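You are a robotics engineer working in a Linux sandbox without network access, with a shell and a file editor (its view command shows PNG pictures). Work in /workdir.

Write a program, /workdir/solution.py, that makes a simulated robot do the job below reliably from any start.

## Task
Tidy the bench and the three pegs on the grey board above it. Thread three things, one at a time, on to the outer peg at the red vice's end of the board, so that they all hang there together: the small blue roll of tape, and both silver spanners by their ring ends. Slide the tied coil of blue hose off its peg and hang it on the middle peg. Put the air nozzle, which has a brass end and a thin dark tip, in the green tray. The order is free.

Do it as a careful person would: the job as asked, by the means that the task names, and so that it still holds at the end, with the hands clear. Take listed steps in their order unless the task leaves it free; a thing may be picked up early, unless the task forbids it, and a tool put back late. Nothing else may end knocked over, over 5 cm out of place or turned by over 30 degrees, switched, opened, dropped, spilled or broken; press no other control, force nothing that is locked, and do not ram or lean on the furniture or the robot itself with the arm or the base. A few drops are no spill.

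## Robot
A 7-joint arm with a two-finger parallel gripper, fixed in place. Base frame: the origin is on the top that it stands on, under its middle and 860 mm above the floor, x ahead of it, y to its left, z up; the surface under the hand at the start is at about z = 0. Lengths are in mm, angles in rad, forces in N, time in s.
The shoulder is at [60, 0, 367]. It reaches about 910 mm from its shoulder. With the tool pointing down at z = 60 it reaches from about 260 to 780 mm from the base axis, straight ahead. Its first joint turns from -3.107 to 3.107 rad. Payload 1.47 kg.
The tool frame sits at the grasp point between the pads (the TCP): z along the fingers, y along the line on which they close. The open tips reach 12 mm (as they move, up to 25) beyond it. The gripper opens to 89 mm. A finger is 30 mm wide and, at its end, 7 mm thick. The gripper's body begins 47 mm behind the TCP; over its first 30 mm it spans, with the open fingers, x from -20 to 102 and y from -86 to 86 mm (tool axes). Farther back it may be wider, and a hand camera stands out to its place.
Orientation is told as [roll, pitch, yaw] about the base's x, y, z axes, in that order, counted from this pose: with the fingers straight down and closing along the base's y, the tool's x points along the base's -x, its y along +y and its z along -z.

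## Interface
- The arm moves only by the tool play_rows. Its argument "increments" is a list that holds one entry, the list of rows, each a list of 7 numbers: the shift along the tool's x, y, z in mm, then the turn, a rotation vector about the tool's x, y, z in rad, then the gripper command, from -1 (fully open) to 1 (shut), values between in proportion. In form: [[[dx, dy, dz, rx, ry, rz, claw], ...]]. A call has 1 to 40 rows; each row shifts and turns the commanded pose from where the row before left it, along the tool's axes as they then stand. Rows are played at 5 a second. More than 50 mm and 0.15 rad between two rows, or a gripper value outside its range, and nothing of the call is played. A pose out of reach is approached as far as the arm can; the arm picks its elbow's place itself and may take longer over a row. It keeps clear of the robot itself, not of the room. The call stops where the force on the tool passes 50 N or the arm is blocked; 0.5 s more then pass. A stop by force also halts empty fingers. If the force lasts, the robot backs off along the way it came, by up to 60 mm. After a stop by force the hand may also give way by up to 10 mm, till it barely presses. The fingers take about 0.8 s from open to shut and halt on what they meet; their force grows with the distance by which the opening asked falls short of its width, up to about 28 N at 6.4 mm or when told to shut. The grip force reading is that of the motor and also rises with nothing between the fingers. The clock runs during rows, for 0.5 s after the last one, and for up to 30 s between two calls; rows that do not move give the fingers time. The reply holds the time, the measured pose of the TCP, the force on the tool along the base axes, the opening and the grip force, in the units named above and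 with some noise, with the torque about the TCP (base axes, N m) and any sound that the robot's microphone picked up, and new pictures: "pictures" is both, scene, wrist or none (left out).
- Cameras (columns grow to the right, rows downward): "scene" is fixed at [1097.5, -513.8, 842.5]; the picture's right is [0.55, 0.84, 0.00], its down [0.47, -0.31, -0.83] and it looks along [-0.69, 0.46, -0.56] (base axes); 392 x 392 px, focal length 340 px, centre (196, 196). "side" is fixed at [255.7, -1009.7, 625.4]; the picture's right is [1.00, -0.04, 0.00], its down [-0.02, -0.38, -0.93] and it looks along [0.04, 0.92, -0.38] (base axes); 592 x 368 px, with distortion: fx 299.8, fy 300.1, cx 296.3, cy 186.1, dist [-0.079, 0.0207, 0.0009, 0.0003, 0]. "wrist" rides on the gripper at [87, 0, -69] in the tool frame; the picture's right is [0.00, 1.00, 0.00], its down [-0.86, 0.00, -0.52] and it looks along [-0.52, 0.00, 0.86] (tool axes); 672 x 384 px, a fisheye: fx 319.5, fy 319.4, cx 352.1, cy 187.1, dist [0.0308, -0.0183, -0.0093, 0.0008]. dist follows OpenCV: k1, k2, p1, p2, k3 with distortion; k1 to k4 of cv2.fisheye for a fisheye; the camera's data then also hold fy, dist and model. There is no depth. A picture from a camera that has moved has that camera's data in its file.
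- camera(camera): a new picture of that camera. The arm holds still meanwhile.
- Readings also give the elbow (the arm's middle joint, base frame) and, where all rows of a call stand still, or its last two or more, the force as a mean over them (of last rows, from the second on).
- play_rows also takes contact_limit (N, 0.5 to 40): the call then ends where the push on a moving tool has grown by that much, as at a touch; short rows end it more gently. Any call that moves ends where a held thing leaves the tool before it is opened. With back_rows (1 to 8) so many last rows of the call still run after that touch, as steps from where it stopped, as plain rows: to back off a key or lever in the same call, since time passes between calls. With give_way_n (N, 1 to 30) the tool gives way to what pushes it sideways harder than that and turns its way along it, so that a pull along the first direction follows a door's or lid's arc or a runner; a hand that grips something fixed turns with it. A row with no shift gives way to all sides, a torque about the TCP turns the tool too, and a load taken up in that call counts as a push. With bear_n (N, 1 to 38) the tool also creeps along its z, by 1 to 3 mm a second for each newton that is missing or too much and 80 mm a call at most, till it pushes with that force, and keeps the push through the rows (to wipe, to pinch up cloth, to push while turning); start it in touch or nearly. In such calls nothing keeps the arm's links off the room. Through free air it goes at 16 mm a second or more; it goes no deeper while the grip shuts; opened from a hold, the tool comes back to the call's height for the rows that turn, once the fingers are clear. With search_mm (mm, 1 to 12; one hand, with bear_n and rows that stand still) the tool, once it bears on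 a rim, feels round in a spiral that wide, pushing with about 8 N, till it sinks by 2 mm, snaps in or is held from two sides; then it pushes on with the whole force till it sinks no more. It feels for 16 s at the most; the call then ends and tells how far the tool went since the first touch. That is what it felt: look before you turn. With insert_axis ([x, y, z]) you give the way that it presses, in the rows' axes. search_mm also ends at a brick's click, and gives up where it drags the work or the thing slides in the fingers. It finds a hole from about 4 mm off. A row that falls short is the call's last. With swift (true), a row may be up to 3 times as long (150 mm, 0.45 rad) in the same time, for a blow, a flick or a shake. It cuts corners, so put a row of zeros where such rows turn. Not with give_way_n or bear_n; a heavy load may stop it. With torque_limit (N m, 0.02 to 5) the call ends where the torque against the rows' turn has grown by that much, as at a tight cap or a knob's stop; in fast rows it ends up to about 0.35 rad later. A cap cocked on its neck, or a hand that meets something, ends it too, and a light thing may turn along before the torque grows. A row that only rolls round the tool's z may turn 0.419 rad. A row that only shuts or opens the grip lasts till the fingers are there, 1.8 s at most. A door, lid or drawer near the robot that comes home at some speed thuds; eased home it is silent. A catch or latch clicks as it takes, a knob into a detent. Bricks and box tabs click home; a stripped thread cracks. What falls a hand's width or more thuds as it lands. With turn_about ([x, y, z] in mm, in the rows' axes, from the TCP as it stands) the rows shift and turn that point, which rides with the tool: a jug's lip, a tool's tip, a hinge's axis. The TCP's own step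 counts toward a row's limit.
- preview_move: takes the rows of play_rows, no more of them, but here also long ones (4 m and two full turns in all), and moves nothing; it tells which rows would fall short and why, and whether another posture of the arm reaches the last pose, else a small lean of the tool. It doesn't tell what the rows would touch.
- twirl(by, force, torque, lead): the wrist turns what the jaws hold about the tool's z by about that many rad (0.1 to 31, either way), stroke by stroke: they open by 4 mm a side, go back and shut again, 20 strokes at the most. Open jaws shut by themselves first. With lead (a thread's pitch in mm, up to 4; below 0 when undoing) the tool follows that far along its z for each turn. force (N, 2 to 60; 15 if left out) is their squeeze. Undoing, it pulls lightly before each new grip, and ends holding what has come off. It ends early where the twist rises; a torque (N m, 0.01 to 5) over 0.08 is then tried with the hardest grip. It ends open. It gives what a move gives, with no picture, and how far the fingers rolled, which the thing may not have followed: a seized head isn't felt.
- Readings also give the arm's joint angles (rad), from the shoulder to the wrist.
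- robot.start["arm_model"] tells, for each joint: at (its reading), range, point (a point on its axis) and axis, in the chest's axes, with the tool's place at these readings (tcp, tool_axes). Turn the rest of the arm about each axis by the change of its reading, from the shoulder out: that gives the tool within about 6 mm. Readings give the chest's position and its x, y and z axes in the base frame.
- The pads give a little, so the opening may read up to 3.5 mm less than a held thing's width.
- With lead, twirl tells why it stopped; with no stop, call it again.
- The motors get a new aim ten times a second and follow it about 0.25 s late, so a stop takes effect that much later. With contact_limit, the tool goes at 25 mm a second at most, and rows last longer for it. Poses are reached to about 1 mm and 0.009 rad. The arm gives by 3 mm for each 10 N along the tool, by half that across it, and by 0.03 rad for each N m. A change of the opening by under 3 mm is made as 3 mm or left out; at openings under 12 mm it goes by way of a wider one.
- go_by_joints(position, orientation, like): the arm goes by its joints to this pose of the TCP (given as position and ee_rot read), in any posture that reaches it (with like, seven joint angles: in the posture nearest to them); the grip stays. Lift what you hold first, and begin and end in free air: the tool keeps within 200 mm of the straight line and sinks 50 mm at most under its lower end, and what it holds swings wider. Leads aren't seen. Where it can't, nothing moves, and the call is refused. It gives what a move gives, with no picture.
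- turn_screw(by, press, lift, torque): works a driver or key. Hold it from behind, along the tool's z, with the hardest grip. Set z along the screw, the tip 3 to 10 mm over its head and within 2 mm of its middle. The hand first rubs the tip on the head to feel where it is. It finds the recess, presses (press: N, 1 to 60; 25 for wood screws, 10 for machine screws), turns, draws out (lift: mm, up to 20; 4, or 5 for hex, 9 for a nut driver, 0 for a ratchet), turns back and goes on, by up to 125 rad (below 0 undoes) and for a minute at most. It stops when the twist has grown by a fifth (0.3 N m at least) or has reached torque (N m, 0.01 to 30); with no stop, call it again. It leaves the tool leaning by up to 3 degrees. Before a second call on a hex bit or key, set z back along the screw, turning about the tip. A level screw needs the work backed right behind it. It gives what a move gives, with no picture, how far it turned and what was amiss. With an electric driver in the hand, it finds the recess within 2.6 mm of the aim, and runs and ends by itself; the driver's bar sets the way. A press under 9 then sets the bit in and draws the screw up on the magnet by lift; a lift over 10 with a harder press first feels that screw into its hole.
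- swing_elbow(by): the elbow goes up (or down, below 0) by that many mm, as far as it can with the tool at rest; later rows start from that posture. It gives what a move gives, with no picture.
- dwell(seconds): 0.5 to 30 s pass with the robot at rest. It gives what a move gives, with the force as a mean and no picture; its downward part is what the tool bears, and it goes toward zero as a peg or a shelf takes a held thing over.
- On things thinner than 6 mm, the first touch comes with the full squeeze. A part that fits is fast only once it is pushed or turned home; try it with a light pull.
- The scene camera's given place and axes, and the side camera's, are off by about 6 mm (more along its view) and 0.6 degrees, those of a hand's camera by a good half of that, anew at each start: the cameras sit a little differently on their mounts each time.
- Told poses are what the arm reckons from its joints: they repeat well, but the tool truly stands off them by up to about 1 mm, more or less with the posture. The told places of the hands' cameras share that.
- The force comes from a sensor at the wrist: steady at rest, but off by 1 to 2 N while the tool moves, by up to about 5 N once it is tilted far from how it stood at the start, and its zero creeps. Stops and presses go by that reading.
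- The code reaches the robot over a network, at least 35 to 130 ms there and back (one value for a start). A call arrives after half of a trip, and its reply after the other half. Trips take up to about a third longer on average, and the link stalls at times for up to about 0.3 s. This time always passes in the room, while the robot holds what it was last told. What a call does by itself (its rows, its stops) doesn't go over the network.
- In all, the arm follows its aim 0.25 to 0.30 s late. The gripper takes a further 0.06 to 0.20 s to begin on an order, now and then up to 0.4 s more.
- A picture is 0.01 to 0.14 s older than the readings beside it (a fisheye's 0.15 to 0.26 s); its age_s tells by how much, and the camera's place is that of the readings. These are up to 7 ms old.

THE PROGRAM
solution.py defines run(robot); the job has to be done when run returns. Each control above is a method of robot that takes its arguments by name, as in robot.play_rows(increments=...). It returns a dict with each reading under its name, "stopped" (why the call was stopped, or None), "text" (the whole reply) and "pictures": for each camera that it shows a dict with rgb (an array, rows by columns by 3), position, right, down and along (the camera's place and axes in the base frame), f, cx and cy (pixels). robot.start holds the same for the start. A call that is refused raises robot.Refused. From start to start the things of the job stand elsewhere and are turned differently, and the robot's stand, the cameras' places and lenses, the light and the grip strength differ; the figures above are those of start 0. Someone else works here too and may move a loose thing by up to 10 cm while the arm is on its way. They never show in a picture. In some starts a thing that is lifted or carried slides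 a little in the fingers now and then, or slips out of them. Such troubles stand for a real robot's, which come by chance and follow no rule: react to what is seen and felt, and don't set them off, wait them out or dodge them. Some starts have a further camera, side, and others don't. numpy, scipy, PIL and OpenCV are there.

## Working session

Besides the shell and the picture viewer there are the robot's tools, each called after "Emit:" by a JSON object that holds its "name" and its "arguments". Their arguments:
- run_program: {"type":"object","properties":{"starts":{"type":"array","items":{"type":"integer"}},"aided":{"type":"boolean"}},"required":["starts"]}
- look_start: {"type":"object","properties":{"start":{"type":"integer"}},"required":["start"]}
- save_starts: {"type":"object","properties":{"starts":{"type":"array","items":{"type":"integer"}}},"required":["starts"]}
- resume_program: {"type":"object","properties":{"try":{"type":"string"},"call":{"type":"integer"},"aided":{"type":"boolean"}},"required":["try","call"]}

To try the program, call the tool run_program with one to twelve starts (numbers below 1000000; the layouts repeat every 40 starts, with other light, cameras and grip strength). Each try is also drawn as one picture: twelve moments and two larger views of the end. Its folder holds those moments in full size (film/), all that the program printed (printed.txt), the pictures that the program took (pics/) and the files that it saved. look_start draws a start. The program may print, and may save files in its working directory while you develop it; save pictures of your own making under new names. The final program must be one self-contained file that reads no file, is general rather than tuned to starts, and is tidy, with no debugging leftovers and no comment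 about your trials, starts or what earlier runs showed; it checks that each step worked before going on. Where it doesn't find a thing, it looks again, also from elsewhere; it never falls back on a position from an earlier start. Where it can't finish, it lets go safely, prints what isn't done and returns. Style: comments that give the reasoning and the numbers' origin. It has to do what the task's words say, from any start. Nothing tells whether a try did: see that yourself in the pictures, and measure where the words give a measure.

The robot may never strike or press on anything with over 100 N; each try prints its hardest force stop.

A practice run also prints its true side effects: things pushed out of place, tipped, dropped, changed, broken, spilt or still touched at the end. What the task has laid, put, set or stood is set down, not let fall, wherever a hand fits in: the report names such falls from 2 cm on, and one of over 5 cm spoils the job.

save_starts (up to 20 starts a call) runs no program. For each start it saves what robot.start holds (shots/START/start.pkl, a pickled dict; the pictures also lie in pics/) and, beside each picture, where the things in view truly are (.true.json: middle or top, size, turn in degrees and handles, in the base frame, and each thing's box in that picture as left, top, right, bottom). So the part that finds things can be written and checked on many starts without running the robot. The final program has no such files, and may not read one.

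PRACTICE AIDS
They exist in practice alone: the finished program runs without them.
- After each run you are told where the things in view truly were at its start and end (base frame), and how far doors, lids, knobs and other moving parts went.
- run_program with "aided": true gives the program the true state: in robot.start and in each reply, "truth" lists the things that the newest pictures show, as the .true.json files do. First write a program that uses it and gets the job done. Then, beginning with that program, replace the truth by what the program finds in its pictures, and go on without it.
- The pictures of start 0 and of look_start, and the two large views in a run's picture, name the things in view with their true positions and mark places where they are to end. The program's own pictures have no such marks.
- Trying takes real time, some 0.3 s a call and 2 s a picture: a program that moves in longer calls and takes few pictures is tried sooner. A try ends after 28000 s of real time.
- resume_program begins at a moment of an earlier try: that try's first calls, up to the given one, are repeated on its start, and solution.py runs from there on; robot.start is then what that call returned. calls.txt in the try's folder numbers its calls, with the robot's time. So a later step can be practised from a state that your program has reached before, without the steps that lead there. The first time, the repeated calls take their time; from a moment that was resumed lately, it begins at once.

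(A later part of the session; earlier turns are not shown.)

Emit:
{"name": "run_program", "arguments": {"starts": [224,226,236,237,238,239,240,241,242,243,244,245]}}

```text
start 224: the program ran to its end; ended at 875 s after 457 calls; force stops 0; side effects: none; picture: runs/050_start224/film.png
truly, at the start (base frame, mm): insulating tape middle [196.0, -340.0, 10.0], turned -137.0 degrees; right peg top [742.0, 78.0, 463.0], turned -45.0 degrees; spanner middle [186.0, -125.0, 4.0], turned 32.0 degrees; spanner middle [437.0, -199.0, 4.0], turned -90.0 degrees; tied hose coil middle [518.0, 306.0, 405.0], turned -45.0 degrees; middle peg top [629.0, 191.0, 463.0], turned -45.0 degrees; brass air nozzle middle [771.0, -105.0, 7.0], turned 34.0 degrees; green pass tray middle [424.0, -459.0, 15.0], turned -3.0 degrees
truly, at the end (base frame, mm): insulating tape middle [737.0, 72.0, 446.0], turned 138.0 degrees; right peg top [742.0, 78.0, 463.0], turned -45.0 degrees; spanner middle [748.0, 83.0, 380.0], turned -113.0 degrees; spanner middle [758.0, 94.0, 380.0], turned -119.0 degrees; tied hose coil middle [639.0, 199.0, 405.0], turned -45.0 degrees; middle peg top [629.0, 191.0, 463.0], turned -45.0 degrees; brass air nozzle middle [421.0, -464.0, 11.0], turned 39.0 degrees; green pass tray middle [425.0, -460.0, 15.0], turned -3.0 degrees; gauge plunger middle [488.0, 7.0, 125.0], slid to -0.0 (shut 0.0, open 40.0); throttle knob middle [350.0, 195.0, 41.0], turned to 90.0 degrees (shut -90.0, open 90.0)
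truly, parts that move: gauge plunger slides from 0 (shut) to 40 (open) mm: -0 at the start, -0 to -0 on the way, -0 at the end; hand valve lever turns from -20 (shut) to 20 (open) degrees: -20 at the start, -20 to -20 on the way, -20 at the end; vice jaw slides from 0 (shut) to 80 (open) mm: -0 at the start, -0 to -0 on the way, -0 at the end; red air valve lever turns from 90 (shut) to 0 (open) degrees: 0 at the start, 0 to 0 on the way, 0 at the end; test cylinder rod slides from 0 (shut) to 60 (open) mm: 0 at the start, 0 to 0 on the way, 0 at the end; throttle knob turns from -90 (shut) to 90 (open) degrees: 90 at the start, 90 to 90 on the way, 90 at the end; vice screw bar turns from 0 (shut) to 200 (open) degrees: -0 at the start, -0 to -0 on the way, -0 at the end
 875.2  END views 59 cpu 114

start 226: the program ran to its end; ended at 1005 s after 527 calls; force stops 0; side effects: none; picture: runs/050_start226/film.png
truly, at the start (base frame, mm): insulating tape middle [211.0, -93.0, 10.0], turned -162.0 degrees; right peg top [742.0, 78.0, 463.0], turned -45.0 degrees; spanner middle [250.0, -23.0, 4.0], turned -45.0 degrees; spanner middle [429.0, -143.0, 4.0], turned 120.0 degrees; tied hose coil middle [518.0, 306.0, 405.0], turned -45.0 degrees; middle peg top [629.0, 191.0, 463.0], turned -45.0 degrees; brass air nozzle middle [355.0, -180.0, 7.0], turned -62.0 degrees; green pass tray middle [133.0, -206.0, 15.0], turned -7.0 degrees
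truly, at the end (base frame, mm): insulating tape middle [736.0, 72.0, 446.0], turned -46.0 degrees; right peg top [742.0, 78.0, 463.0], turned -45.0 degrees; spanner middle [757.0, 92.0, 380.0], turned -93.0 degrees; spanner middle [748.0, 82.0, 380.0], turned -100.0 degrees; tied hose coil middle [638.0, 198.0, 405.0], turned -46.0 degrees; middle peg top [629.0, 191.0, 463.0], turned -45.0 degrees; brass air nozzle middle [134.0, -208.0, 11.0], turned 35.0 degrees; green pass tray middle [133.0, -206.0, 15.0], turned -7.0 degrees; gauge plunger middle [488.0, 7.0, 125.0], slid to -0.0 (shut 0.0, open 40.0); throttle knob middle [350.0, 194.0, 41.0], turned to 90.0 degrees (shut -90.0, open 90.0); test cylinder rod middle [392.0, 259.0, 40.0], slid to 0.0 (shut 0.0, open 60.0)
truly, parts that move: gauge plunger slides from 0 (shut) to 40 (open) mm: -0 at the start, -0 to -0 on the way, -0 at the end; hand valve lever turns from -20 (shut) to 20 (open) degrees: -20 at the start, -20 to -20 on the way, -20 at the end; vice jaw slides from 0 (shut) to 80 (open) mm: -0 at the start, -0 to -0 on the way, -0 at the end; vice screw bar turns from 0 (shut) to 200 (open) degrees: -0 at the start, -0 to -0 on the way, -0 at the end; red air valve lever turns from 90 (shut) to 0 (open) degrees: 0 at the start, 0 to 0 on the way, 0 at the end; test cylinder rod slides from 0 (shut) to 60 (open) mm: 0 at the start, 0 to 0 on the way, 0 at the end; throttle knob turns from -90 (shut) to 90 (open) degrees: 90 at the start, 90 to 90 on the way, 90 at the end
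 265.3   ! settle([[ 131.5 -205.1   29.3]/136]) Failed('nothing was felt where the bench should be')
 334.9   ! take(nozzle ) Failed('stopped in row 6: the held thing left the tool; the commanded pose is now the measured one')
 642.4   ! take(spanner ) Failed('stopped in row 11: the held thing left the tool; the commanded pose is now the measured one')
 690.3   ! take(spanner ) Failed('stopped in row 5: the held thing left the tool; the commanded pose is now the measured one')
 757.6    ! begin() Failed('the held thing left the tool; the commanded pose is now the measured one')
1005.2  END views 67 cpu 123

start 236: the program ran to its end; ended at 607 s after 351 calls; force stops 0; side effects: none; picture: runs/050_start236/film.png
truly, at the start (base frame, mm): insulating tape middle [260.0, -113.0, 10.0], turned -82.0 degrees; right peg top [742.0, 78.0, 463.0], turned -45.0 degrees; spanner middle [226.0, -36.0, 4.0], turned 44.0 degrees; spanner middle [472.0, -259.0, 4.0], turned 136.0 degrees; tied hose coil middle [518.0, 306.0, 405.0], turned -45.0 degrees; middle peg top [629.0, 191.0, 463.0], turned -45.0 degrees; brass air nozzle middle [616.0, -140.0, 7.0], turned 161.0 degrees; green pass tray middle [436.0, -551.0, 15.0], turned 180.0 degrees
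truly, at the end (base frame, mm): insulating tape middle [735.0, 72.0, 446.0], turned 145.0 degrees; right peg top [742.0, 78.0, 463.0], turned -45.0 degrees; spanner middle [747.0, 82.0, 380.0], turned -107.0 degrees; spanner middle [758.0, 93.0, 380.0], turned -113.0 degrees; tied hose coil middle [636.0, 196.0, 405.0], turned -44.0 degrees; middle peg top [629.0, 191.0, 463.0], turned -45.0 degrees; brass air nozzle middle [439.0, -551.0, 11.0], turned 138.0 degrees; green pass tray middle [436.0, -552.0, 15.0], turned 180.0 degrees; gauge plunger middle [488.0, 7.0, 125.0], slid to -0.0 (shut 0.0, open 40.0); throttle knob middle [350.0, 195.0, 41.0], turned to 90.0 degrees (shut -90.0, open 90.0)
truly, parts that move: gauge plunger slides from 0 (shut) to 40 (open) mm: -0 at the start, -0 to -0 on the way, -0 at the end; hand valve lever turns from -20 (shut) to 20 (open) degrees: -20 at the start, -20 to -20 on the way, -20 at the end; vice jaw slides from 0 (shut) to 80 (open) mm: -0 at the start, -0 to -0 on the way, -0 at the end; red air valve lever turns from 90 (shut) to 0 (open) degrees: 0 at the start, 0 to 0 on the way, 0 at the end; test cylinder rod slides from 0 (shut) to 60 (open) mm: 0 at the start, 0 to 0 on the way, 0 at the end; throttle knob turns from -90 (shut) to 90 (open) degrees: 90 at the start, 90 to 90 on the way, 90 at the end; vice screw bar turns from 0 (shut) to 200 (open) degrees: -0 at the start, -0 to -0 on the way, -0 at the end; blue release sleeve slides from 0 (shut) to 5 (open) mm: -0 at the start, -0 to -0 on the way, -0 at the end
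 607.3  END views 50 cpu 67

start 237: the program ran to its end; ended at 981 s after 524 calls; force stops 0; side effects: none; picture: runs/050_start237/film.png
truly, at the start (base frame, mm): insulating tape middle [412.0, -87.0, 10.0], turned -28.0 degrees; right peg top [470.0, 580.0, 463.0], turned 0.0 degrees; spanner middle [320.0, 63.0, 4.0], turned 172.0 degrees; spanner middle [558.0, 140.0, 4.0], turned -97.0 degrees; tied hose coil middle [150.0, 582.0, 405.0], turned 0.0 degrees; middle peg top [310.0, 580.0, 463.0], turned 0.0 degrees; brass air nozzle middle [478.0, 126.0, 7.0], turned -42.0 degrees; green pass tray middle [607.0, -58.0, 15.0], turned 14.0 degrees
truly, at the end (base frame, mm): insulating tape middle [470.0, 573.0, 446.0], turned 3.0 degrees; right peg top [470.0, 580.0, 463.0], turned 0.0 degrees; spanner middle [469.0, 588.0, 380.0], turned -126.0 degrees; spanner middle [471.0, 601.0, 380.0], turned -48.0 degrees; tied hose coil middle [311.0, 592.0, 405.0], turned 0.0 degrees; middle peg top [310.0, 580.0, 463.0], turned 0.0 degrees; brass air nozzle middle [607.0, -55.0, 11.0], turned -123.0 degrees; green pass tray middle [608.0, -58.0, 15.0], turned 14.0 degrees; gauge plunger middle [340.0, 350.0, 125.0], slid to -0.0 (shut 0.0, open 40.0); throttle knob middle [110.0, 385.0, 41.0], turned to 90.0 degrees (shut -90.0, open 90.0)
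truly, parts that move: gauge plunger slides from 0 (shut) to 40 (open) mm: -0 at the start, -0 to -0 on the way, -0 at the end; hand valve lever turns from -20 (shut) to 20 (open) degrees: -20 at the start, -20 to -20 on the way, -20 at the end; vice jaw slides from 0 (shut) to 80 (open) mm: -0 at the start, -0 to -0 on the way, -0 at the end; red air valve lever turns from 90 (shut) to 0 (open) degrees: 0 at the start, 0 to 0 on the way, 0 at the end; test cylinder rod slides from 0 (shut) to 60 (open) mm: 0 at the start, 0 to 0 on the way, 0 at the end; throttle knob turns from -90 (shut) to 90 (open) degrees: 90 at the start, 90 to 90 on the way, 90 at the end; vice screw bar turns from 0 (shut) to 200 (open) degrees: -0 at the start, -0 to -0 on the way, -0 at the end; blue release sleeve slides from 0 (shut) to 5 (open) mm: -0 at the start, -0 to -0 on the way, -0 at the end
 293.5   ! take(spanner ) Failed('stopped in row 5: the held thing left the tool; the commanded pose is now the measured one')
 354.1   ! take(spanner ) Failed('stopped in row 6: the held thing left the tool; the commanded pose is now the measured one')
 434.0   ! thread(52.50) Failed('stopped in row 10: the held thing left the tool; the commanded pose is now the measured one')
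 611.8   ! take(spanner ) Failed('the fingers stand 0 mm apart, so they have not got the spanner')
 980.7  END views 70 cpu 149

start 238: the program ran to its end; ended at 929 s after 554 calls; force stops 0; side effects: none; picture: runs/050_start238/film.png
truly, at the start (base frame, mm): insulating tape middle [310.0, -86.0, 10.0], turned 60.0 degrees; right peg top [520.0, 580.0, 463.0], turned 0.0 degrees; spanner middle [225.0, 136.0, 4.0], turned -14.0 degrees; spanner middle [523.0, 91.0, 4.0], turned 164.0 degrees; tied hose coil middle [200.0, 582.0, 405.0], turned 0.0 degrees; middle peg top [360.0, 580.0, 463.0], turned 0.0 degrees; brass air nozzle middle [485.0, 539.0, 7.0], turned -171.0 degrees; green pass tray middle [426.0, -88.0, 15.0], turned -174.0 degrees
truly, at the end (base frame, mm): insulating tape middle [520.0, 571.0, 446.0], turned 179.0 degrees; right peg top [520.0, 580.0, 463.0], turned 0.0 degrees; spanner middle [520.0, 587.0, 380.0], turned -99.0 degrees; spanner middle [521.0, 602.0, 380.0], turned -66.0 degrees; tied hose coil middle [359.0, 590.0, 405.0], turned 0.0 degrees; middle peg top [360.0, 580.0, 463.0], turned 0.0 degrees; brass air nozzle middle [427.0, -89.0, 11.0], turned 144.0 degrees; green pass tray middle [426.0, -88.0, 15.0], turned -174.0 degrees; gauge plunger middle [390.0, 350.0, 125.0], slid to -0.0 (shut 0.0, open 40.0); throttle knob middle [160.0, 385.0, 41.0], turned to 90.0 degrees (shut -90.0, open 90.0); test cylinder rod middle [144.0, 460.0, 40.0], slid to 0.0 (shut 0.0, open 60.0)
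truly, parts that move: red air valve lever turns from 90 (shut) to 0 (open) degrees: 0 at the start, 0 to 0 on the way, 0 at the end; gauge plunger slides from 0 (shut) to 40 (open) mm: -0 at the start, -0 to -0 on the way, -0 at the end; hand valve lever turns from -20 (shut) to 20 (open) degrees: -20 at the start, -20 to -20 on the way, -20 at the end; vice jaw slides from 0 (shut) to 80 (open) mm: -0 at the start, -0 to -0 on the way, -0 at the end; vice screw bar turns from 0 (shut) to 200 (open) degrees: -0 at the start, -0 to -0 on the way, -0 at the end; throttle knob turns from -90 (shut) to 90 (open) degrees: 90 at the start, 90 to 90 on the way, 90 at the end; test cylinder rod slides from 0 (shut) to 60 (open) mm: 0 at the start, 0 to 0 on the way, 0 at the end; blue release sleeve slides from 0 (shut) to 5 (open) mm: -0 at the start, -0 to -0 on the way, -0 at the end
 442.5   ! take(spanner ) Failed('the fingers stand 0 mm apart, so they have not got the spanner')
 928.6  END views 55 cpu 109

start 239: the program ran to its end; ended at 782 s after 441 calls; force stops 0; side effects: none; picture: runs/050_start239/film.png
truly, at the start (base frame, mm): insulating tape middle [464.0, 105.0, 10.0], turned 108.0 degrees; right peg top [470.0, 580.0, 463.0], turned 0.0 degrees; spanner middle [194.0, 148.0, 4.0], turned -72.0 degrees; spanner middle [525.0, 190.0, 4.0], turned 0.0 degrees; tied hose coil middle [150.0, 582.0, 405.0], turned 0.0 degrees; middle peg top [310.0, 580.0, 463.0], turned 0.0 degrees; brass air nozzle middle [367.0, 488.0, 7.0], turned 142.0 degrees; green pass tray middle [601.0, -11.0, 15.0], turned 131.0 degrees; red air valve lever middle [-150.0, 512.0, 195.0], turned to 0.0 degrees (shut 90.0, open 0.0)
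truly, at the end (base frame, mm): insulating tape middle [470.0, 574.0, 446.0], turned 180.0 degrees; right peg top [470.0, 580.0, 463.0], turned 0.0 degrees; spanner middle [471.0, 602.0, 380.0], turned -55.0 degrees; spanner middle [471.0, 588.0, 380.0], turned -57.0 degrees; tied hose coil middle [311.0, 588.0, 405.0], turned 0.0 degrees; middle peg top [310.0, 580.0, 463.0], turned 0.0 degrees; brass air nozzle middle [600.0, -12.0, 11.0], turned 89.0 degrees; green pass tray middle [602.0, -11.0, 15.0], turned 131.0 degrees; gauge plunger middle [340.0, 350.0, 125.0], slid to -0.0 (shut 0.0, open 40.0); throttle knob middle [110.0, 385.0, 41.0], turned to 90.0 degrees (shut -90.0, open 90.0)
truly, parts that move: red air valve lever turns from 90 (shut) to 0 (open) degrees: 0 at the start, 0 to 0 on the way, 0 at the end; gauge plunger slides from 0 (shut) to 40 (open) mm: -0 at the start, -0 to -0 on the way, -0 at the end; hand valve lever turns from -20 (shut) to 20 (open) degrees: -20 at the start, -20 to -20 on the way, -20 at the end; throttle knob turns from -90 (shut) to 90 (open) degrees: 90 at the start, 90 to 90 on the way, 90 at the end; vice jaw slides from 0 (shut) to 80 (open) mm: -0 at the start, -0 to -0 on the way, -0 at the end; test cylinder rod slides from 0 (shut) to 60 (open) mm: 0 at the start, 0 to 0 on the way, 0 at the end; blue release sleeve slides from 0 (shut) to 5 (open) mm: -0 at the start, -0 to -0 on the way, -0 at the end; vice screw bar turns from 0 (shut) to 200 (open) degrees: -0 at the start, -0 to -0 on the way, -0 at the end
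 781.6  END views 58 cpu 97

start 240: the program ran to its end; ended at 952 s after 527 calls; force stops 0; side effects: none; picture: runs/050_start240/film.png
truly, at the start (base frame, mm): insulating tape middle [191.0, -270.0, 10.0], turned 65.0 degrees; right peg top [742.0, 78.0, 463.0], turned -45.0 degrees; spanner middle [252.0, -38.0, 4.0], turned -64.0 degrees; spanner middle [416.0, -198.0, 4.0], turned 169.0 degrees; tied hose coil middle [518.0, 306.0, 405.0], turned -45.0 degrees; middle peg top [629.0, 191.0, 463.0], turned -45.0 degrees; brass air nozzle middle [643.0, 86.0, 7.0], turned 25.0 degrees; green pass tray middle [385.0, -450.0, 15.0], turned 176.0 degrees
truly, at the end (base frame, mm): insulating tape middle [737.0, 72.0, 446.0], turned -46.0 degrees; right peg top [742.0, 78.0, 463.0], turned -45.0 degrees; spanner middle [758.0, 93.0, 380.0], turned -120.0 degrees; spanner middle [750.0, 83.0, 380.0], turned -93.0 degrees; tied hose coil middle [635.0, 198.0, 405.0], turned -45.0 degrees; middle peg top [629.0, 191.0, 463.0], turned -45.0 degrees; brass air nozzle middle [383.0, -450.0, 11.0], turned 38.0 degrees; green pass tray middle [385.0, -450.0, 15.0], turned 176.0 degrees; gauge plunger middle [488.0, 7.0, 125.0], slid to -0.0 (shut 0.0, open 40.0); throttle knob middle [350.0, 194.0, 41.0], turned to 90.0 degrees (shut -90.0, open 90.0)
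truly, parts that move: gauge plunger slides from 0 (shut) to 40 (open) mm: -0 at the start, -0 to -0 on the way, -0 at the end; vice jaw slides from 0 (shut) to 80 (open) mm: -0 at the start, -0 to -0 on the way, -0 at the end; hand valve lever turns from -20 (shut) to 20 (open) degrees: -20 at the start, -20 to -20 on the way, -20 at the end; red air valve lever turns from 90 (shut) to 0 (open) degrees: 0 at the start, 0 to 0 on the way, 0 at the end; test cylinder rod slides from 0 (shut) to 60 (open) mm: 0 at the start, 0 to 0 on the way, 0 at the end; throttle knob turns from -90 (shut) to 90 (open) degrees: 90 at the start, 90 to 90 on the way, 90 at the end; blue release sleeve slides from 0 (shut) to 5 (open) mm: -0 at the start, -0 to -0 on the way, -0 at the end; vice screw bar turns from 0 (shut) to 200 (open) degrees: -0 at the start, -0 to -0 on the way, -0 at the end
 393.2   ! take(spanner ) Failed('stopped in row 9: the held thing left the tool; the commanded pose is now the measured one')
 448.6   ! take(spanner ) Failed('stopped in row 12: the held thing left the tool; the commanded pose is now the measured one')
 501.6   ! take(spanner ) Failed('stopped in row 15: the held thing left the tool; the commanded pose is now the measured one')
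 769.0   ! take(tape ) Failed('stopped in row 9: the held thing left the tool; the commanded pose is now the measured one')
 951.8  END views 68 cpu 134

start 241: the program ran to its end; ended at 596 s after 344 calls; force stops 0; side effects: none; picture: runs/050_start241/film.png
truly, at the start (base frame, mm): insulating tape middle [304.0, -59.0, 10.0], turned -80.0 degrees; right peg top [420.0, 580.0, 463.0], turned 0.0 degrees; spanner middle [247.0, 101.0, 4.0], turned 133.0 degrees; spanner middle [390.0, 172.0, 4.0], turned 109.0 degrees; tied hose coil middle [100.0, 582.0, 405.0], turned 0.0 degrees; middle peg top [260.0, 580.0, 463.0], turned 0.0 degrees; brass air nozzle middle [465.0, 433.0, 7.0], turned 73.0 degrees; green pass tray middle [538.0, -32.0, 15.0], turned 71.0 degrees
truly, at the end (base frame, mm): insulating tape middle [420.0, 572.0, 446.0], turned -3.0 degrees; right peg top [420.0, 580.0, 463.0], turned 0.0 degrees; spanner middle [421.0, 588.0, 380.0], turned -62.0 degrees; spanner middle [421.0, 603.0, 380.0], turned -57.0 degrees; tied hose coil middle [260.0, 589.0, 405.0], turned 0.0 degrees; middle peg top [260.0, 580.0, 463.0], turned 0.0 degrees; brass air nozzle middle [536.0, -32.0, 11.0], turned 28.0 degrees; green pass tray middle [538.0, -32.0, 15.0], turned 71.0 degrees; gauge plunger middle [290.0, 350.0, 125.0], slid to -0.0 (shut 0.0, open 40.0); vice jaw middle [710.0, 470.0, 70.0], slid to -0.0 (shut 0.0, open 80.0); vice screw bar middle [785.0, 470.0, 46.0], turned to -0.0 degrees (shut 0.0, open 200.0)
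truly, parts that move: gauge plunger slides from 0 (shut) to 40 (open) mm: -0 at the start, -0 to -0 on the way, -0 at the end; hand valve lever turns from -20 (shut) to 20 (open) degrees: -20 at the start, -20 to -20 on the way, -20 at the end; vice jaw slides from 0 (shut) to 80 (open) mm: -0 at the start, -0 to -0 on the way, -0 at the end; vice screw bar turns from 0 (shut) to 200 (open) degrees: -0 at the start, -0 to -0 on the way, -0 at the end; red air valve lever turns from 90 (shut) to 0 (open) degrees: 0 at the start, 0 to 0 on the way, 0 at the end; test cylinder rod slides from 0 (shut) to 60 (open) mm: 0 at the start, 0 to 0 on the way, 0 at the end; throttle knob turns from -90 (shut) to 90 (open) degrees: 90 at the start, 90 to 90 on the way, 90 at the end
 596.3  END views 49 cpu 61

start 242: the program ran to its end; ended at 651 s after 358 calls; force stops 0; side effects: none; picture: runs/050_start242/film.png
truly, at the start (base frame, mm): insulating tape middle [317.0, -81.0, 10.0], turned 128.0 degrees; right peg top [470.0, 580.0, 463.0], turned 0.0 degrees; spanner middle [226.0, 86.0, 4.0], turned 175.0 degrees; spanner middle [470.0, 207.0, 4.0], turned -116.0 degrees; tied hose coil middle [150.0, 582.0, 405.0], turned 0.0 degrees; middle peg top [310.0, 580.0, 463.0], turned 0.0 degrees; brass air nozzle middle [497.0, 472.0, 7.0], turned 47.0 degrees; green pass tray middle [503.0, -37.0, 15.0], turned -24.0 degrees
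truly, at the end (base frame, mm): insulating tape middle [471.0, 571.0, 446.0], turned 180.0 degrees; right peg top [470.0, 580.0, 463.0], turned 0.0 degrees; spanner middle [470.0, 586.0, 380.0], turned -86.0 degrees; spanner middle [471.0, 602.0, 380.0], turned -53.0 degrees; tied hose coil middle [309.0, 589.0, 405.0], turned 0.0 degrees; middle peg top [310.0, 580.0, 463.0], turned 0.0 degrees; brass air nozzle middle [512.0, -39.0, 11.0], turned 18.0 degrees; green pass tray middle [504.0, -37.0, 15.0], turned -24.0 degrees; gauge plunger middle [340.0, 350.0, 125.0], slid to -0.0 (shut 0.0, open 40.0); throttle knob middle [110.0, 385.0, 41.0], turned to 90.0 degrees (shut -90.0, open 90.0)
truly, parts that move: gauge plunger slides from 0 (shut) to 40 (open) mm: -0 at the start, -0 to -0 on the way, -0 at the end; hand valve lever turns from -20 (shut) to 20 (open) degrees: -20 at the start, -20 to -20 on the way, -20 at the end; vice jaw slides from 0 (shut) to 80 (open) mm: -0 at the start, -0 to -0 on the way, -0 at the end; red air valve lever turns from 90 (shut) to 0 (open) degrees: 0 at the start, 0 to 0 on the way, 0 at the end; test cylinder rod slides from 0 (shut) to 60 (open) mm: 0 at the start, 0 to 0 on the way, 0 at the end; throttle knob turns from -90 (shut) to 90 (open) degrees: 90 at the start, 90 to 90 on the way, 90 at the end; vice screw bar turns from 0 (shut) to 200 (open) degrees: -0 at the start, -0 to -0 on the way, -0 at the end
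 650.7  END views 49 cpu 65

start 243: the program ran to its end; ended at 844 s after 480 calls; force stops 0; side effects: none; picture: runs/050_start243/film.png
truly, at the start (base frame, mm): insulating tape middle [224.0, -285.0, 10.0], turned 10.0 degrees; right peg top [742.0, 78.0, 463.0], turned -45.0 degrees; spanner middle [279.0, -52.0, 4.0], turned 119.0 degrees; spanner middle [488.0, -208.0, 4.0], turned 163.0 degrees; tied hose coil middle [518.0, 306.0, 405.0], turned -45.0 degrees; middle peg top [629.0, 191.0, 463.0], turned -45.0 degrees; brass air nozzle middle [727.0, -29.0, 7.0], turned -78.0 degrees; green pass tray middle [382.0, -368.0, 15.0], turned -120.0 degrees
truly, at the end (base frame, mm): insulating tape middle [736.0, 72.0, 446.0], turned -40.0 degrees; right peg top [742.0, 78.0, 463.0], turned -45.0 degrees; spanner middle [758.0, 92.0, 380.0], turned -94.0 degrees; spanner middle [747.0, 84.0, 380.0], turned -179.0 degrees; tied hose coil middle [637.0, 199.0, 405.0], turned -45.0 degrees; middle peg top [629.0, 191.0, 463.0], turned -45.0 degrees; brass air nozzle middle [381.0, -363.0, 11.0], turned -162.0 degrees; green pass tray middle [382.0, -368.0, 15.0], turned -120.0 degrees; gauge plunger middle [488.0, 7.0, 125.0], slid to -0.0 (shut 0.0, open 40.0); throttle knob middle [350.0, 194.0, 41.0], turned to 90.0 degrees (shut -90.0, open 90.0)
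truly, parts that move: gauge plunger slides from 0 (shut) to 40 (open) mm: -0 at the start, -0 to -0 on the way, -0 at the end; hand valve lever turns from -20 (shut) to 20 (open) degrees: -20 at the start, -20 to -20 on the way, -20 at the end; vice jaw slides from 0 (shut) to 80 (open) mm: -0 at the start, -0 to -0 on the way, -0 at the end; red air valve lever turns from 90 (shut) to 0 (open) degrees: 0 at the start, 0 to 0 on the way, 0 at the end; test cylinder rod slides from 0 (shut) to 60 (open) mm: 0 at the start, 0 to 0 on the way, 0 at the end; throttle knob turns from -90 (shut) to 90 (open) degrees: 90 at the start, 90 to 90 on the way, 90 at the end; vice screw bar turns from 0 (shut) to 200 (open) degrees: -0 at the start, -0 to -0 on the way, -0 at the end
 421.9   ! thread(39.50) Failed('stopped in row 5: the held thing left the tool; the commanded pose is now the measured one')
 509.7    ! begin() Failed('the held thing left the tool; the commanded pose is now the measured one')
 573.5     ! begin() Failed('the held thing left the tool; the commanded pose is now the measured one')
 844.1  END views 62 cpu 106

start 244: the program ran to its end; ended at 632 s after 375 calls; force stops 0; side effects: none; picture: runs/050_start244/film.png
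truly, at the start (base frame, mm): insulating tape middle [287.0, -250.0, 10.0], turned 135.0 degrees; right peg top [742.0, 78.0, 463.0], turned -45.0 degrees; spanner middle [232.0, -91.0, 4.0], turned -10.0 degrees; spanner middle [426.0, -153.0, 4.0], turned 88.0 degrees; tied hose coil middle [518.0, 306.0, 405.0], turned -45.0 degrees; middle peg top [629.0, 191.0, 463.0], turned -45.0 degrees; brass air nozzle middle [681.0, -203.0, 7.0], turned 24.0 degrees; green pass tray middle [255.0, -391.0, 15.0], turned 17.0 degrees
truly, at the end (base frame, mm): insulating tape middle [737.0, 73.0, 446.0], turned 135.0 degrees; right peg top [742.0, 78.0, 463.0], turned -45.0 degrees; spanner middle [749.0, 83.0, 380.0], turned -101.0 degrees; spanner middle [759.0, 93.0, 380.0], turned -45.0 degrees; tied hose coil middle [637.0, 196.0, 405.0], turned -45.0 degrees; middle peg top [629.0, 191.0, 463.0], turned -45.0 degrees; brass air nozzle middle [257.0, -389.0, 11.0], turned -27.0 degrees; green pass tray middle [255.0, -391.0, 15.0], turned 17.0 degrees; gauge plunger middle [488.0, 7.0, 125.0], slid to -0.0 (shut 0.0, open 40.0); throttle knob middle [350.0, 194.0, 41.0], turned to 90.0 degrees (shut -90.0, open 90.0)
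truly, parts that move: gauge plunger slides from 0 (shut) to 40 (open) mm: -0 at the start, -0 to -0 on the way, -0 at the end; hand valve lever turns from -20 (shut) to 20 (open) degrees: -20 at the start, -20 to -20 on the way, -20 at the end; vice jaw slides from 0 (shut) to 80 (open) mm: -0 at the start, -0 to -0 on the way, -0 at the end; red air valve lever turns from 90 (shut) to 0 (open) degrees: 0 at the start, 0 to 0 on the way, 0 at the end; test cylinder rod slides from 0 (shut) to 60 (open) mm: 0 at the start, 0 to 0 on the way, 0 at the end; throttle knob turns from -90 (shut) to 90 (open) degrees: 90 at the start, 90 to 90 on the way, 90 at the end; vice screw bar turns from 0 (shut) to 200 (open) degrees: -0 at the start, -0 to -0 on the way, -0 at the end; blue release sleeve slides from 0 (shut) to 5 (open) mm: -0 at the start, -0 to -0 on the way, -0 at the end
 632.0  END views 48 cpu 67

start 245: the program ran to its end; ended at 626 s after 338 calls; force stops 0; side effects: none; picture: runs/050_start245/film.png
truly, at the start (base frame, mm): insulating tape middle [411.0, -124.0, 10.0], turned 99.0 degrees; right peg top [570.0, 580.0, 463.0], turned 0.0 degrees; spanner middle [252.0, 68.0, 4.0], turned 62.0 degrees; spanner middle [546.0, 49.0, 4.0], turned -156.0 degrees; tied hose coil middle [250.0, 582.0, 405.0], turned 0.0 degrees; middle peg top [410.0, 580.0, 463.0], turned 0.0 degrees; brass air nozzle middle [779.0, 304.0, 7.0], turned 45.0 degrees; green pass tray middle [736.0, -51.0, 15.0], turned -112.0 degrees
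truly, at the end (base frame, mm): insulating tape middle [569.0, 571.0, 446.0], turned 179.0 degrees; right peg top [570.0, 580.0, 463.0], turned 0.0 degrees; spanner middle [571.0, 589.0, 380.0], turned -43.0 degrees; spanner middle [571.0, 602.0, 380.0], turned -59.0 degrees; tied hose coil middle [409.0, 587.0, 405.0], turned 0.0 degrees; middle peg top [410.0, 580.0, 463.0], turned 0.0 degrees; brass air nozzle middle [738.0, -50.0, 11.0], turned 26.0 degrees; green pass tray middle [737.0, -51.0, 15.0], turned -112.0 degrees; gauge plunger middle [440.0, 350.0, 125.0], slid to -0.0 (shut 0.0, open 40.0); throttle knob middle [210.0, 385.0, 41.0], turned to 90.0 degrees (shut -90.0, open 90.0)
truly, parts that move: gauge plunger slides from 0 (shut) to 40 (open) mm: -0 at the start, -0 to -0 on the way, -0 at the end; hand valve lever turns from -20 (shut) to 20 (open) degrees: -20 at the start, -20 to -20 on the way, -20 at the end; vice jaw slides from 0 (shut) to 80 (open) mm: -0 at the start, -0 to -0 on the way, -0 at the end; vice screw bar turns from 0 (shut) to 200 (open) degrees: -0 at the start, -0 to -0 on the way, -0 at the end; red air valve lever turns from 90 (shut) to 0 (open) degrees: 0 at the start, 0 to 0 on the way, 0 at the end; test cylinder rod slides from 0 (shut) to 60 (open) mm: 0 at the start, 0 to 0 on the way, 0 at the end; throttle knob turns from -90 (shut) to 90 (open) degrees: 90 at the start, 90 to 90 on the way, 90 at the end; blue release sleeve slides from 0 (shut) to 5 (open) mm: -0 at the start, -0 to -0 on the way, -0 at the end
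 625.9  END views 51 cpu 101
```

```bash
cd /workdir; cp -r src dev/src_050; F='grep -v "carry dq\|fit_ring"'; awk '$1>228 && $1<340' runs/050_start226/log.txt | grep -v "carry dq\|fit_ring" | sed -e "s/{'spanner'.*'nozzle'/nozzle/" | cut -c1-330; echo; awk '$1>400 && $1<520' runs/050_start238/log.txt | grep -v "carry dq\|fit_ring" | sed -e "s/'tape'.*//" | cut -c1-170; echo;  awk '$1>575 && $1<700' runs/050_start237/log.txt | grep -v "carry dq\|fit_ring" | sed -e "s/'tape'.*//" | cut -c1-170; grep -c BLOCK runs/050*/log.txt | tr '\n' ' '; grep -c SWING runs/050*/log.txt | cut -d: -f2 | tr '\n' ' '
```

```text
 234.5    grip nozzle True w 12.0 f 26.8 moved [ 0.3  0.  -0. ] [0.  0.  0.3]
 244.9   begin() = Way(0.6 cr0.0 end=[ 132.3 -205.    29.3] z=[  -0.   -0. -100.] x136 n=3) 
 245.7   spot tray 0.86 [ 132.1 -204.7]/172 -> 0.66 [ 131.1 -205.3]/173
 256.2   spot tray 0.66 [ 131.1 -205.3]/173 -> 0.84 [ 131.7 -205.5]/173
 257.6   grip nozzle True w 11.5 f 26.4 moved [-0.7 -0.1  0. ] [ 0.   0.  -0.1]
 265.3    settle at [ 132.1 -204.8   37.6] 0.948, -2.546] | elbow: [-196.0, -76.0, 499.1] | joints allow a turn about the tool's z of: [0.0, -0.524] | chest position: [-0.0, 0.1, 367.2] | chest axes: [[1.0, 0.0, 0.0], [0.0, 1.0, 0.0], [0.0, 0.0, 1.0]]
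 265.3   ! settle([[ 131.5 -205.1   29.3]/136]) Failed('nothing was felt where the bench should be')
 265.3  ! tidy_nozzle() Failed('nothing was felt where the bench should be')
 265.3  > recover()
 277.6   > lay_aside()
 285.3    begin() = Way(0.1 cr0.0 end=[ 384.3 -319.8   26.3] z=[   0.    0. -100.] x45 n=3) 
 299.8     stop: stopped in row 9: the force on the tool changed by as much as was aske F [0.2 0.  0.1] at [ 384.7 -321.    25.1]
 299.8    settle([[ 384.3 -319.8   26.3]/45]) = -1.17 
 305.5  > tidy_nozzle()
 305.5   > take(nozzle )
 311.3    begin() = Way(0.0 cr0.0 end=[ 384.  -320.    26.3] z=[   0.    0. -100.] x45 n=3) 
 312.1    spot nozzle 0.00 [ 384. -320.]/45 -> 0.98 [ 386.6 -320.5]/44
 323.8    spot nozzle 0.98 [ 386.6 -320.5]/44 -> 0.99 [ 387.5 -321.5]/44
 329.6     stop: stopped in row 9: the force on the tool changed by as much as was aske F [ 0.2 -0.1  0.1] at [ 387.7 -322.    24.1]
 329.6    settle([[ 387.5 -321.5   26.3]/44] 1.53) = -0.63 
 334.9    stop: stopped in row 6: the held thing left the tool; the commanded pose is  F [ 0.1  0.1 -0.1] at [ 386.8 -322.3   71. ]
 334.9   ! take(nozzle ) Failed('stopped in row 6: the held thing left the tool; the commanded pose is now the measured one')
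 334.9  ! tidy_nozzle() Failed('stopped in row 6: the held thing left the tool; the commanded pose is now the measured one')
 334.9  > recover()

 405.0   spanners_hanging() = 1 
 405.0   tape_hanging() = 0 
 405.0  > hang(spanner 2)
 405.0   > take(spanner )
 420.8    begin() = Way(1.1 cr0.0 end=[190.2 144.1  29.3] z=[-25.   7. -97.] x165 n=3) 
 421.6    spot spanner 0.86 [223.4 135.5]/165 -> 0.90 [221.8 136.2]/166
 433.6    spot spanner 0.90 [221.8 136.2]/166 -> 0.91 [222.6 136. ]/166
 439.7     stop: stopped in row 8: the force on the tool changed by as much as was aske F [-0.5  0.3  1. ] at [189.3 144.6  27.6]
 439.7    settle([[189.4 144.5  29.3]/166] 1.51) = -0.17 
 442.5   ! take(spanner ) Failed('the fingers stand 0 mm apart, so they have not got the spanner')
 442.5  ! hang(spanner 2) Failed('the fingers stand 0 mm apart, so they have not got the spanner')
 442.5  > recover()
 456.2  > hang(spanner 2)
 456.2   > take(spanner )
 475.2    SWING from [-0.61, 0.47, 1.47, 1.74, 2.31, -0.79, 0.98] to [1.63, -1.07, -0.22, 2.79, 2.66, -1.19, -2.2] got [1.42, -0.92, -0.06, 2.69, 2.62, -1.15, -1.88] [210

 577.9   spanners_hanging() = 1 
 577.9   tape_hanging() = 0 
 577.9  > hang(spanner 2)
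 577.9   > take(spanner )
 588.2    begin() = Way(6.8 cr0.8 end=[411.4 304.3  29.5] z=[ -2.  71. -71.] x92 n=3 unfit) 
 589.0    spot spanner 0.83 [410.  349.6]/92 -> 0.79 [410.4 350.8]/92
 602.4    spot spanner 0.79 [410.4 350.8]/92 -> 0.79 [410.4 352.6]/92
 608.8     stop: stopped in row 12: the force on the tool changed by as much as was ask F [ 1.6 -0.2  0.9] at [413.8 297.8  44.9]
 608.8    settle([[411.7 307.2  29.5]/92] 1.38) = 16.80 
 611.8   ! take(spanner ) Failed('the fingers stand 0 mm apart, so they have not got the spanner')
 611.8  ! hang(spanner 2) Failed('the fingers stand 0 mm apart, so they have not got the spanner')
 611.8  > recover()
 625.6  > hang(spanner 2)
 625.6   > take(spanner )
 663.1    round [410.4 352.6   0. ] {'spanner': ['0.83 [410.2 350.9]/92'], 
 680.4    begin() = Way(6.0 cr0.6 end=[448.4 229.2  30.4] z=[   0.    0. -100.] x-88 n=4 DRAG[ 36.6 -59.7]) 
 681.1    spot spanner 0.83 [410.2 350.9]/92 -> 0.82 [411.3 351. ]/92
 693.5    spot spanner 0.82 [411.3 351. ]/92 -> 0.60 [414.7 349. ]/89
 693.5    > push(spanner Way(6.0 cr0.6 end=[447.4 225.7  30.4] z=[   0.    0. -100.] x-91 n=4 DRAG[ 36.6 -59.7]))
runs/050_start224/log.txt:0 runs/050_start226/log.txt:0 runs/050_start236/log.txt:0 runs/050_start237/log.txt:0 runs/050_start238/log.txt:0 runs/050_start239/log.txt:0 runs/050_start240/log.txt:0 runs/050_start241/log.txt:0 runs/050_start242/log.txt:0 runs/050_start243/log.txt:0 runs/050_start244/log.txt:0 runs/050_start245/log.txt:0 1 1 0 2 10 11 7 1 3 4 1 0 
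```

```bash
cd /workdir && wc -l src/*.py && diff -rq src dev/src_050; cat dev/mk.sh; awk 'length>120{print FILENAME": "FNR": "length}' src/*.py
```

```text
    98 src/10_head.py
   142 src/20_model.py
   208 src/30_arm.py
   123 src/40_view.py
   189 src/50_board.py
   369 src/60_bench.py
   205 src/70_grips.py
   727 src/80_job.py
  2061 total
cd /workdir; if [ "$1" = final ]; then cat src/*.py > solution.py; else cat src/*.py dev/hook.py > solution.py; fi; python3 -m py_compile solution.py && wc -l solution.py
src/40_view.py: 77: 122
src/50_board.py: 162: 128
src/80_job.py: 312: 124
src/80_job.py: 413: 124
```

```bash
cd /workdir && cat src/10_head.py src/20_model.py
```

```text
"""Tidies the bench: moves the hose coil, hangs the spanners and the tape, puts the nozzle in the tray.

Everything is found with the hand's camera. Lengths are in mm, angles in rad unless a name or a
comment says degrees, forces in N. The sizes of things were measured in rectified pictures.
"""
import heapq
import itertools

import cv2
import numpy as np
from scipy import ndimage, optimize
from scipy.spatial.transform import Rotation

UP = np.array([0.0, 0.0, 1.0])
TOOL_AT_ZERO = np.diag([-1.0, 1.0, -1.0])  # the tool's axes where roll, pitch and yaw read zero
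DEG = np.pi / 180


class Failed(Exception):
    """A step did not work; its text says what was seen or felt."""


class Missing(Failed):
    """A thing was looked for everywhere and not found."""


# ---------------------------------------------------------------------------------- geometry

def unit(v):
    v = np.asarray(v, float)
    return v / np.linalg.norm(v, axis=-1, keepdims=True)


def heading(angle):
    return np.array([np.cos(angle), np.sin(angle), 0.0])


def bearing(v):
    return np.arctan2(v[1], v[0])


def turn(vector):
    return Rotation.from_rotvec(vector).as_matrix()


def turn_between(a, b):
    """The rotation vector, in the axes a, that brings a to b."""
    return Rotation.from_matrix(a.T @ b).as_rotvec()


def tool_axes(z, x):
    """The tool's axes (as columns) with the fingers along z and the camera on the side of x."""
    z = unit(z)
    x = unit(x - z * np.dot(x, z))
    return np.column_stack([x, np.cross(z, x), z])


def roll_pitch_yaw(axes):
    """The tool's orientation as the robot takes it; the roll is what remains, so a level tool is no trouble."""
    m = axes @ TOOL_AT_ZERO
    yaw, pitch = bearing(m[:, 0]), np.arctan2(-m[2, 0], np.hypot(m[0, 0], m[1, 0]))
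    rest = turn([0, -pitch, 0]) @ turn([0, 0, -yaw]) @ m
    return [float(np.arctan2(rest[2, 1], rest[1, 1])), float(pitch), float(yaw)]


def compose(a, b):
    """The pose b, given in the frame a, in the frame that a is given in; a pose is (position, axes)."""
    return a[0] + a[1] @ b[0], a[1] @ b[1]


def invert(pose):
    return -pose[1].T @ pose[0], pose[1].T


def moved(pose, shift):
    return pose[0] + shift, pose[1]


def apart(a, b):
    """The distance and the angle between two poses."""
    return np.linalg.norm(b[0] - a[0]), np.linalg.norm(turn_between(a[1], b[1]))


def between(a, b, step, angle):
    """Poses from a (left out) to b in a straight line, at most step and angle apart."""
    shift, spin = b[0] - a[0], turn_between(a[1], b[1])
    n = max(1, int(np.ceil(max(np.linalg.norm(shift) / step, np.linalg.norm(spin) / angle))))
    return [(a[0] + shift * k / n, a[1] @ turn(spin * k / n)) for k in range(1, n + 1)]


def through(poses, step, angle):
    return [pose for a, b in zip(poses, poses[1:]) for pose in between(a, b, step, angle)]


def circle(centre, radius, e1, e2, n=48):
    a = np.arange(n)[:, None] * 2 * np.pi / n
    return centre + radius * (np.cos(a) * e1 + np.sin(a) * e2)


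# ------------------------------------------------------------------------- the robot's shape

OPEN = 88.8           # the widest opening, as it reads
TRANSIT_Z = 250.0     # the tallest thing on the bench, the gauge's column, ends about 25 mm lower
PLATE = np.array([[-140.0, -120.0, 62.0], [140.0, 220.0, 106.0]])  # the robot's own base plate
MAST = np.array([-110.0, 160.0])  # its own camera mast, with the space that the arm keeps from it
NO_LOAD = np.zeros((0, 4))        # no spheres: an empty hand


def tip_reach(opening):
    """How far the fingertips stand beyond the TCP; felt on a flat top at these openings."""
    return float(np.interp(opening, [0, 13, 27, 45, 62, OPEN], [24.4, 25.3, 25.3, 23.6, 20.9, 12.3]))


def hand_spheres(opening):
    """The hand as spheres (x, y, z, radius in the tool frame): fingers, links, body, camera."""
    tip, half = tip_reach(opening), opening / 2
    knuckle_y = np.interp(opening, [0, 44, OPEN], [46, 60, 75])
    knuckle_z = np.interp(opening, [0, 44, OPEN], [-42, -52, -68])
    spheres = [(-42, 0, -92, 19), (-42, 0, -110, 19), (92, 0, -83, 20), (60, 0, -106, 12), (0, 0, -76, 27)]
    for s in (-1, 1):
        for x in (-11, 0, 11):
            spheres += [(x, s * (half + 3.5), tip - 4, 4), (x * 0.8, s * (half + 7), tip - 17, 7),
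                        (x * 0.8, s * (half + 7), tip - 32, 7)]
        spheres += [(0, s * (half + 11), tip - 50, 14), (0, s * knuckle_y, knuckle_z, 12),
                    (0, s * (half + 11 + knuckle_y) / 2, (tip - 50 + knuckle_z) / 2, 12),
                    (0, s * 27, -76, 27), (0, s * 16, -118, 35), (15, s * 43, -58, 10), (-15, s * 43, -58, 10)]
    return np.array(spheres, float)


def clear_of_stand(centres, radii):
    """How far spheres stay from the robot's plate, foot, column and mast."""
    x, y, z = np.moveaxis(centres, -1, 0)
    plate = np.linalg.norm(centres - np.clip(centres, PLATE[0], PLATE[1]), axis=-1)
    foot = np.hypot(np.maximum(np.hypot(x, y) - 100, 0), np.maximum(z - PLATE[0, 2], 0))
    column = np.hypot(np.hypot(x - 60, y), np.maximum(z - 367, 0)) - 48
    from_mast = np.hypot(x - MAST[0], y - MAST[1])
    mast = np.minimum(np.hypot(from_mast, np.maximum(z - 830, 0)) - 48, np.hypot(from_mast, z - 870) - 80)
    return np.minimum.reduce([plate, foot, column, mast]) - radii


def cost_of_gap(gap):
    """What it costs to come that near to the clutter: nothing from 15 mm on, steeply more about touching."""
    return np.interp(gap, [-100, -5, 5, 15], [25, 8, 1.5, 0])


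class Kinematics:
    """The arm's model; every method takes many postures at once."""

    SHOULDER = slice(0, 4)    # spheres that turn on the column
    UPPER_ARM = slice(0, 10)
    FOREARM = slice(10, 15)
    WRIST = 15                # this sphere and all after it ride with the wrist or the hand
    HAND = 19

    def __init__(self, start):
        model = start["arm_model"]
        chest, origin = np.array(start["chest axes"]).T, np.array(start["chest position"])
        self.at = np.array(model["at"])
        self.axes = unit(np.array(model["axis"]) @ chest.T)
        self.points = np.array(model["point"]) @ chest.T + origin
        self.tcp = chest @ model["tcp"] + origin
        self.tool = chest @ np.array(model["tool_axes"]).T
        self.shoulder = self.points[1]
        self.low, self.high = np.array(model["range"]).T + [[0.06], [-0.06]]
        self.low[3] = 0.56  # the elbow is straight at 0.40; nearer to that the arm follows rows badly
        self.cross = np.array([np.cross(np.eye(3), axis) for axis in self.axes])

    def forward(self, q):
        """The TCP, the tool's axes, and each joint's axis and a point on it."""
        q = np.atleast_2d(q)
        rotation, shift = np.tile(np.eye(3), (len(q), 1, 1)), np.zeros((len(q), 3))
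        axes, points = [], []
        for j, k in enumerate(self.cross):
            axes.append(rotation @ self.axes[j])
            points.append(rotation @ self.points[j] + shift)
            a = (q[:, j] - self.at[j])[:, None, None]
            rotation = rotation @ (np.eye(3) + np.sin(a) * k + (1 - np.cos(a)) * (k @ k))
            shift = points[-1] - rotation @ self.points[j]
        return rotation @ self.tcp + shift, rotation @ self.tool, np.array(axes), np.array(points)

    def inverse(self, pose, q, rounds):
        """Least-norm steps toward the pose, as the arm itself takes them; also tells which arrive."""
        for _ in range(rounds):
            tcp, tool, axes, points = self.forward(q)
            spin = Rotation.from_matrix(pose[1] @ tool.transpose(0, 2, 1)).as_rotvec()
            error = np.hstack([(pose[0] - tcp) / 300, spin])  # 300 mm weigh as much as 1 rad
            jacobian = np.concatenate([np.cross(axes, tcp - points) / 300, axes], 2).transpose(1, 0, 2)
            damped = jacobian.transpose(0, 2, 1) @ jacobian + 2e-4 * np.eye(6)
            step = (jacobian @ np.linalg.solve(damped, error[..., None]))[..., 0]
            step /= np.maximum(1, 2 * np.abs(step).max(1, keepdims=True))
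            q = np.clip(q + step, self.low, self.high)
        return q, np.linalg.norm(error, axis=1) < 3e-3

    def spheres(self, q, hand):
        """Centres and radii of spheres that cover the moving links and the hand."""
        tcp, tool, a, p = self.forward(q)
        shoulder, elbow, wrist = p[1], p[3], p[4]
        knee = wrist - 280 * a[4]
        links = [(shoulder + along * a[2] + aside * a[1], r) for along, aside, r in
                 ((0, 80, 45), (60, 80, 45), (110, 55, 48), (150, 10, 46), (215, 0, 48))]
        links += [(elbow, 48), (elbow - 80 * a[3], 46), ((elbow + knee) / 2 - 80 * a[3], 46),
                  (knee - 70 * a[3], 46), (knee, 46)]
        links += [(wrist - back * a[4] - aside * a[5], r) for back, aside, r in
                  ((220, 0, 43), (160, 0, 42), (100, 25, 40), (50, 50, 38), (0, 50, 40))]
        links += [(wrist, 42)] + [(tcp - back * tool[:, :, 2], 41) for back in (260, 210, 165)]
        centres = np.concatenate([np.stack([c for c, _ in links], 1),
                                  tcp[:, None] + hand[:, :3] @ tool.transpose(0, 2, 1)], 1)
        return centres, np.concatenate([[r for _, r in links], hand[:, 3]])

    @staticmethod
    def wrist_margin(q):
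        """Below zero with the wrist bent far back at the roll where go_by_joints may swap postures and sweep wide."""
        return np.maximum(q[:, 5] + 1.15, np.abs(q[:, 6] - 1.0) - 0.35)

    def crowding(self, q, clutter):
        """What each posture costs for bringing the links near the clutter.

        The arm does not feel a touch there, and picks its elbow's place itself, so they count as 10 mm thicker.
        """
        if not clutter:
            return np.zeros(len(q))
        centres, radii = self.spheres(q, NO_LOAD)
        return cost_of_gap(clutter(centres[:, self.SHOULDER.stop:], radii[self.SHOULDER.stop:] + 10).min(1))

    def clearance(self, q, hand, room):
        """The least gap of each posture to the robot itself and to the room."""
        centres, radii = self.spheres(q, hand)

        def gap(a, b):
            apart = np.linalg.norm(centres[:, a, None] - centres[:, None, b], axis=-1)
            return (apart - radii[a, None] - radii[b]).min((1, 2))

        moving = slice(self.SHOULDER.stop, None)
        return np.minimum.reduce([
            clear_of_stand(centres[:, moving], radii[moving]).min(1),
            room(centres[:, moving], radii[moving]).min(1),
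            gap(slice(self.FOREARM.start + 1, None), self.SHOULDER),
            gap(slice(self.WRIST, None), self.UPPER_ARM),
            gap(slice(self.HAND, None), self.FOREARM) + 10])  # these two are built to pass closely
```

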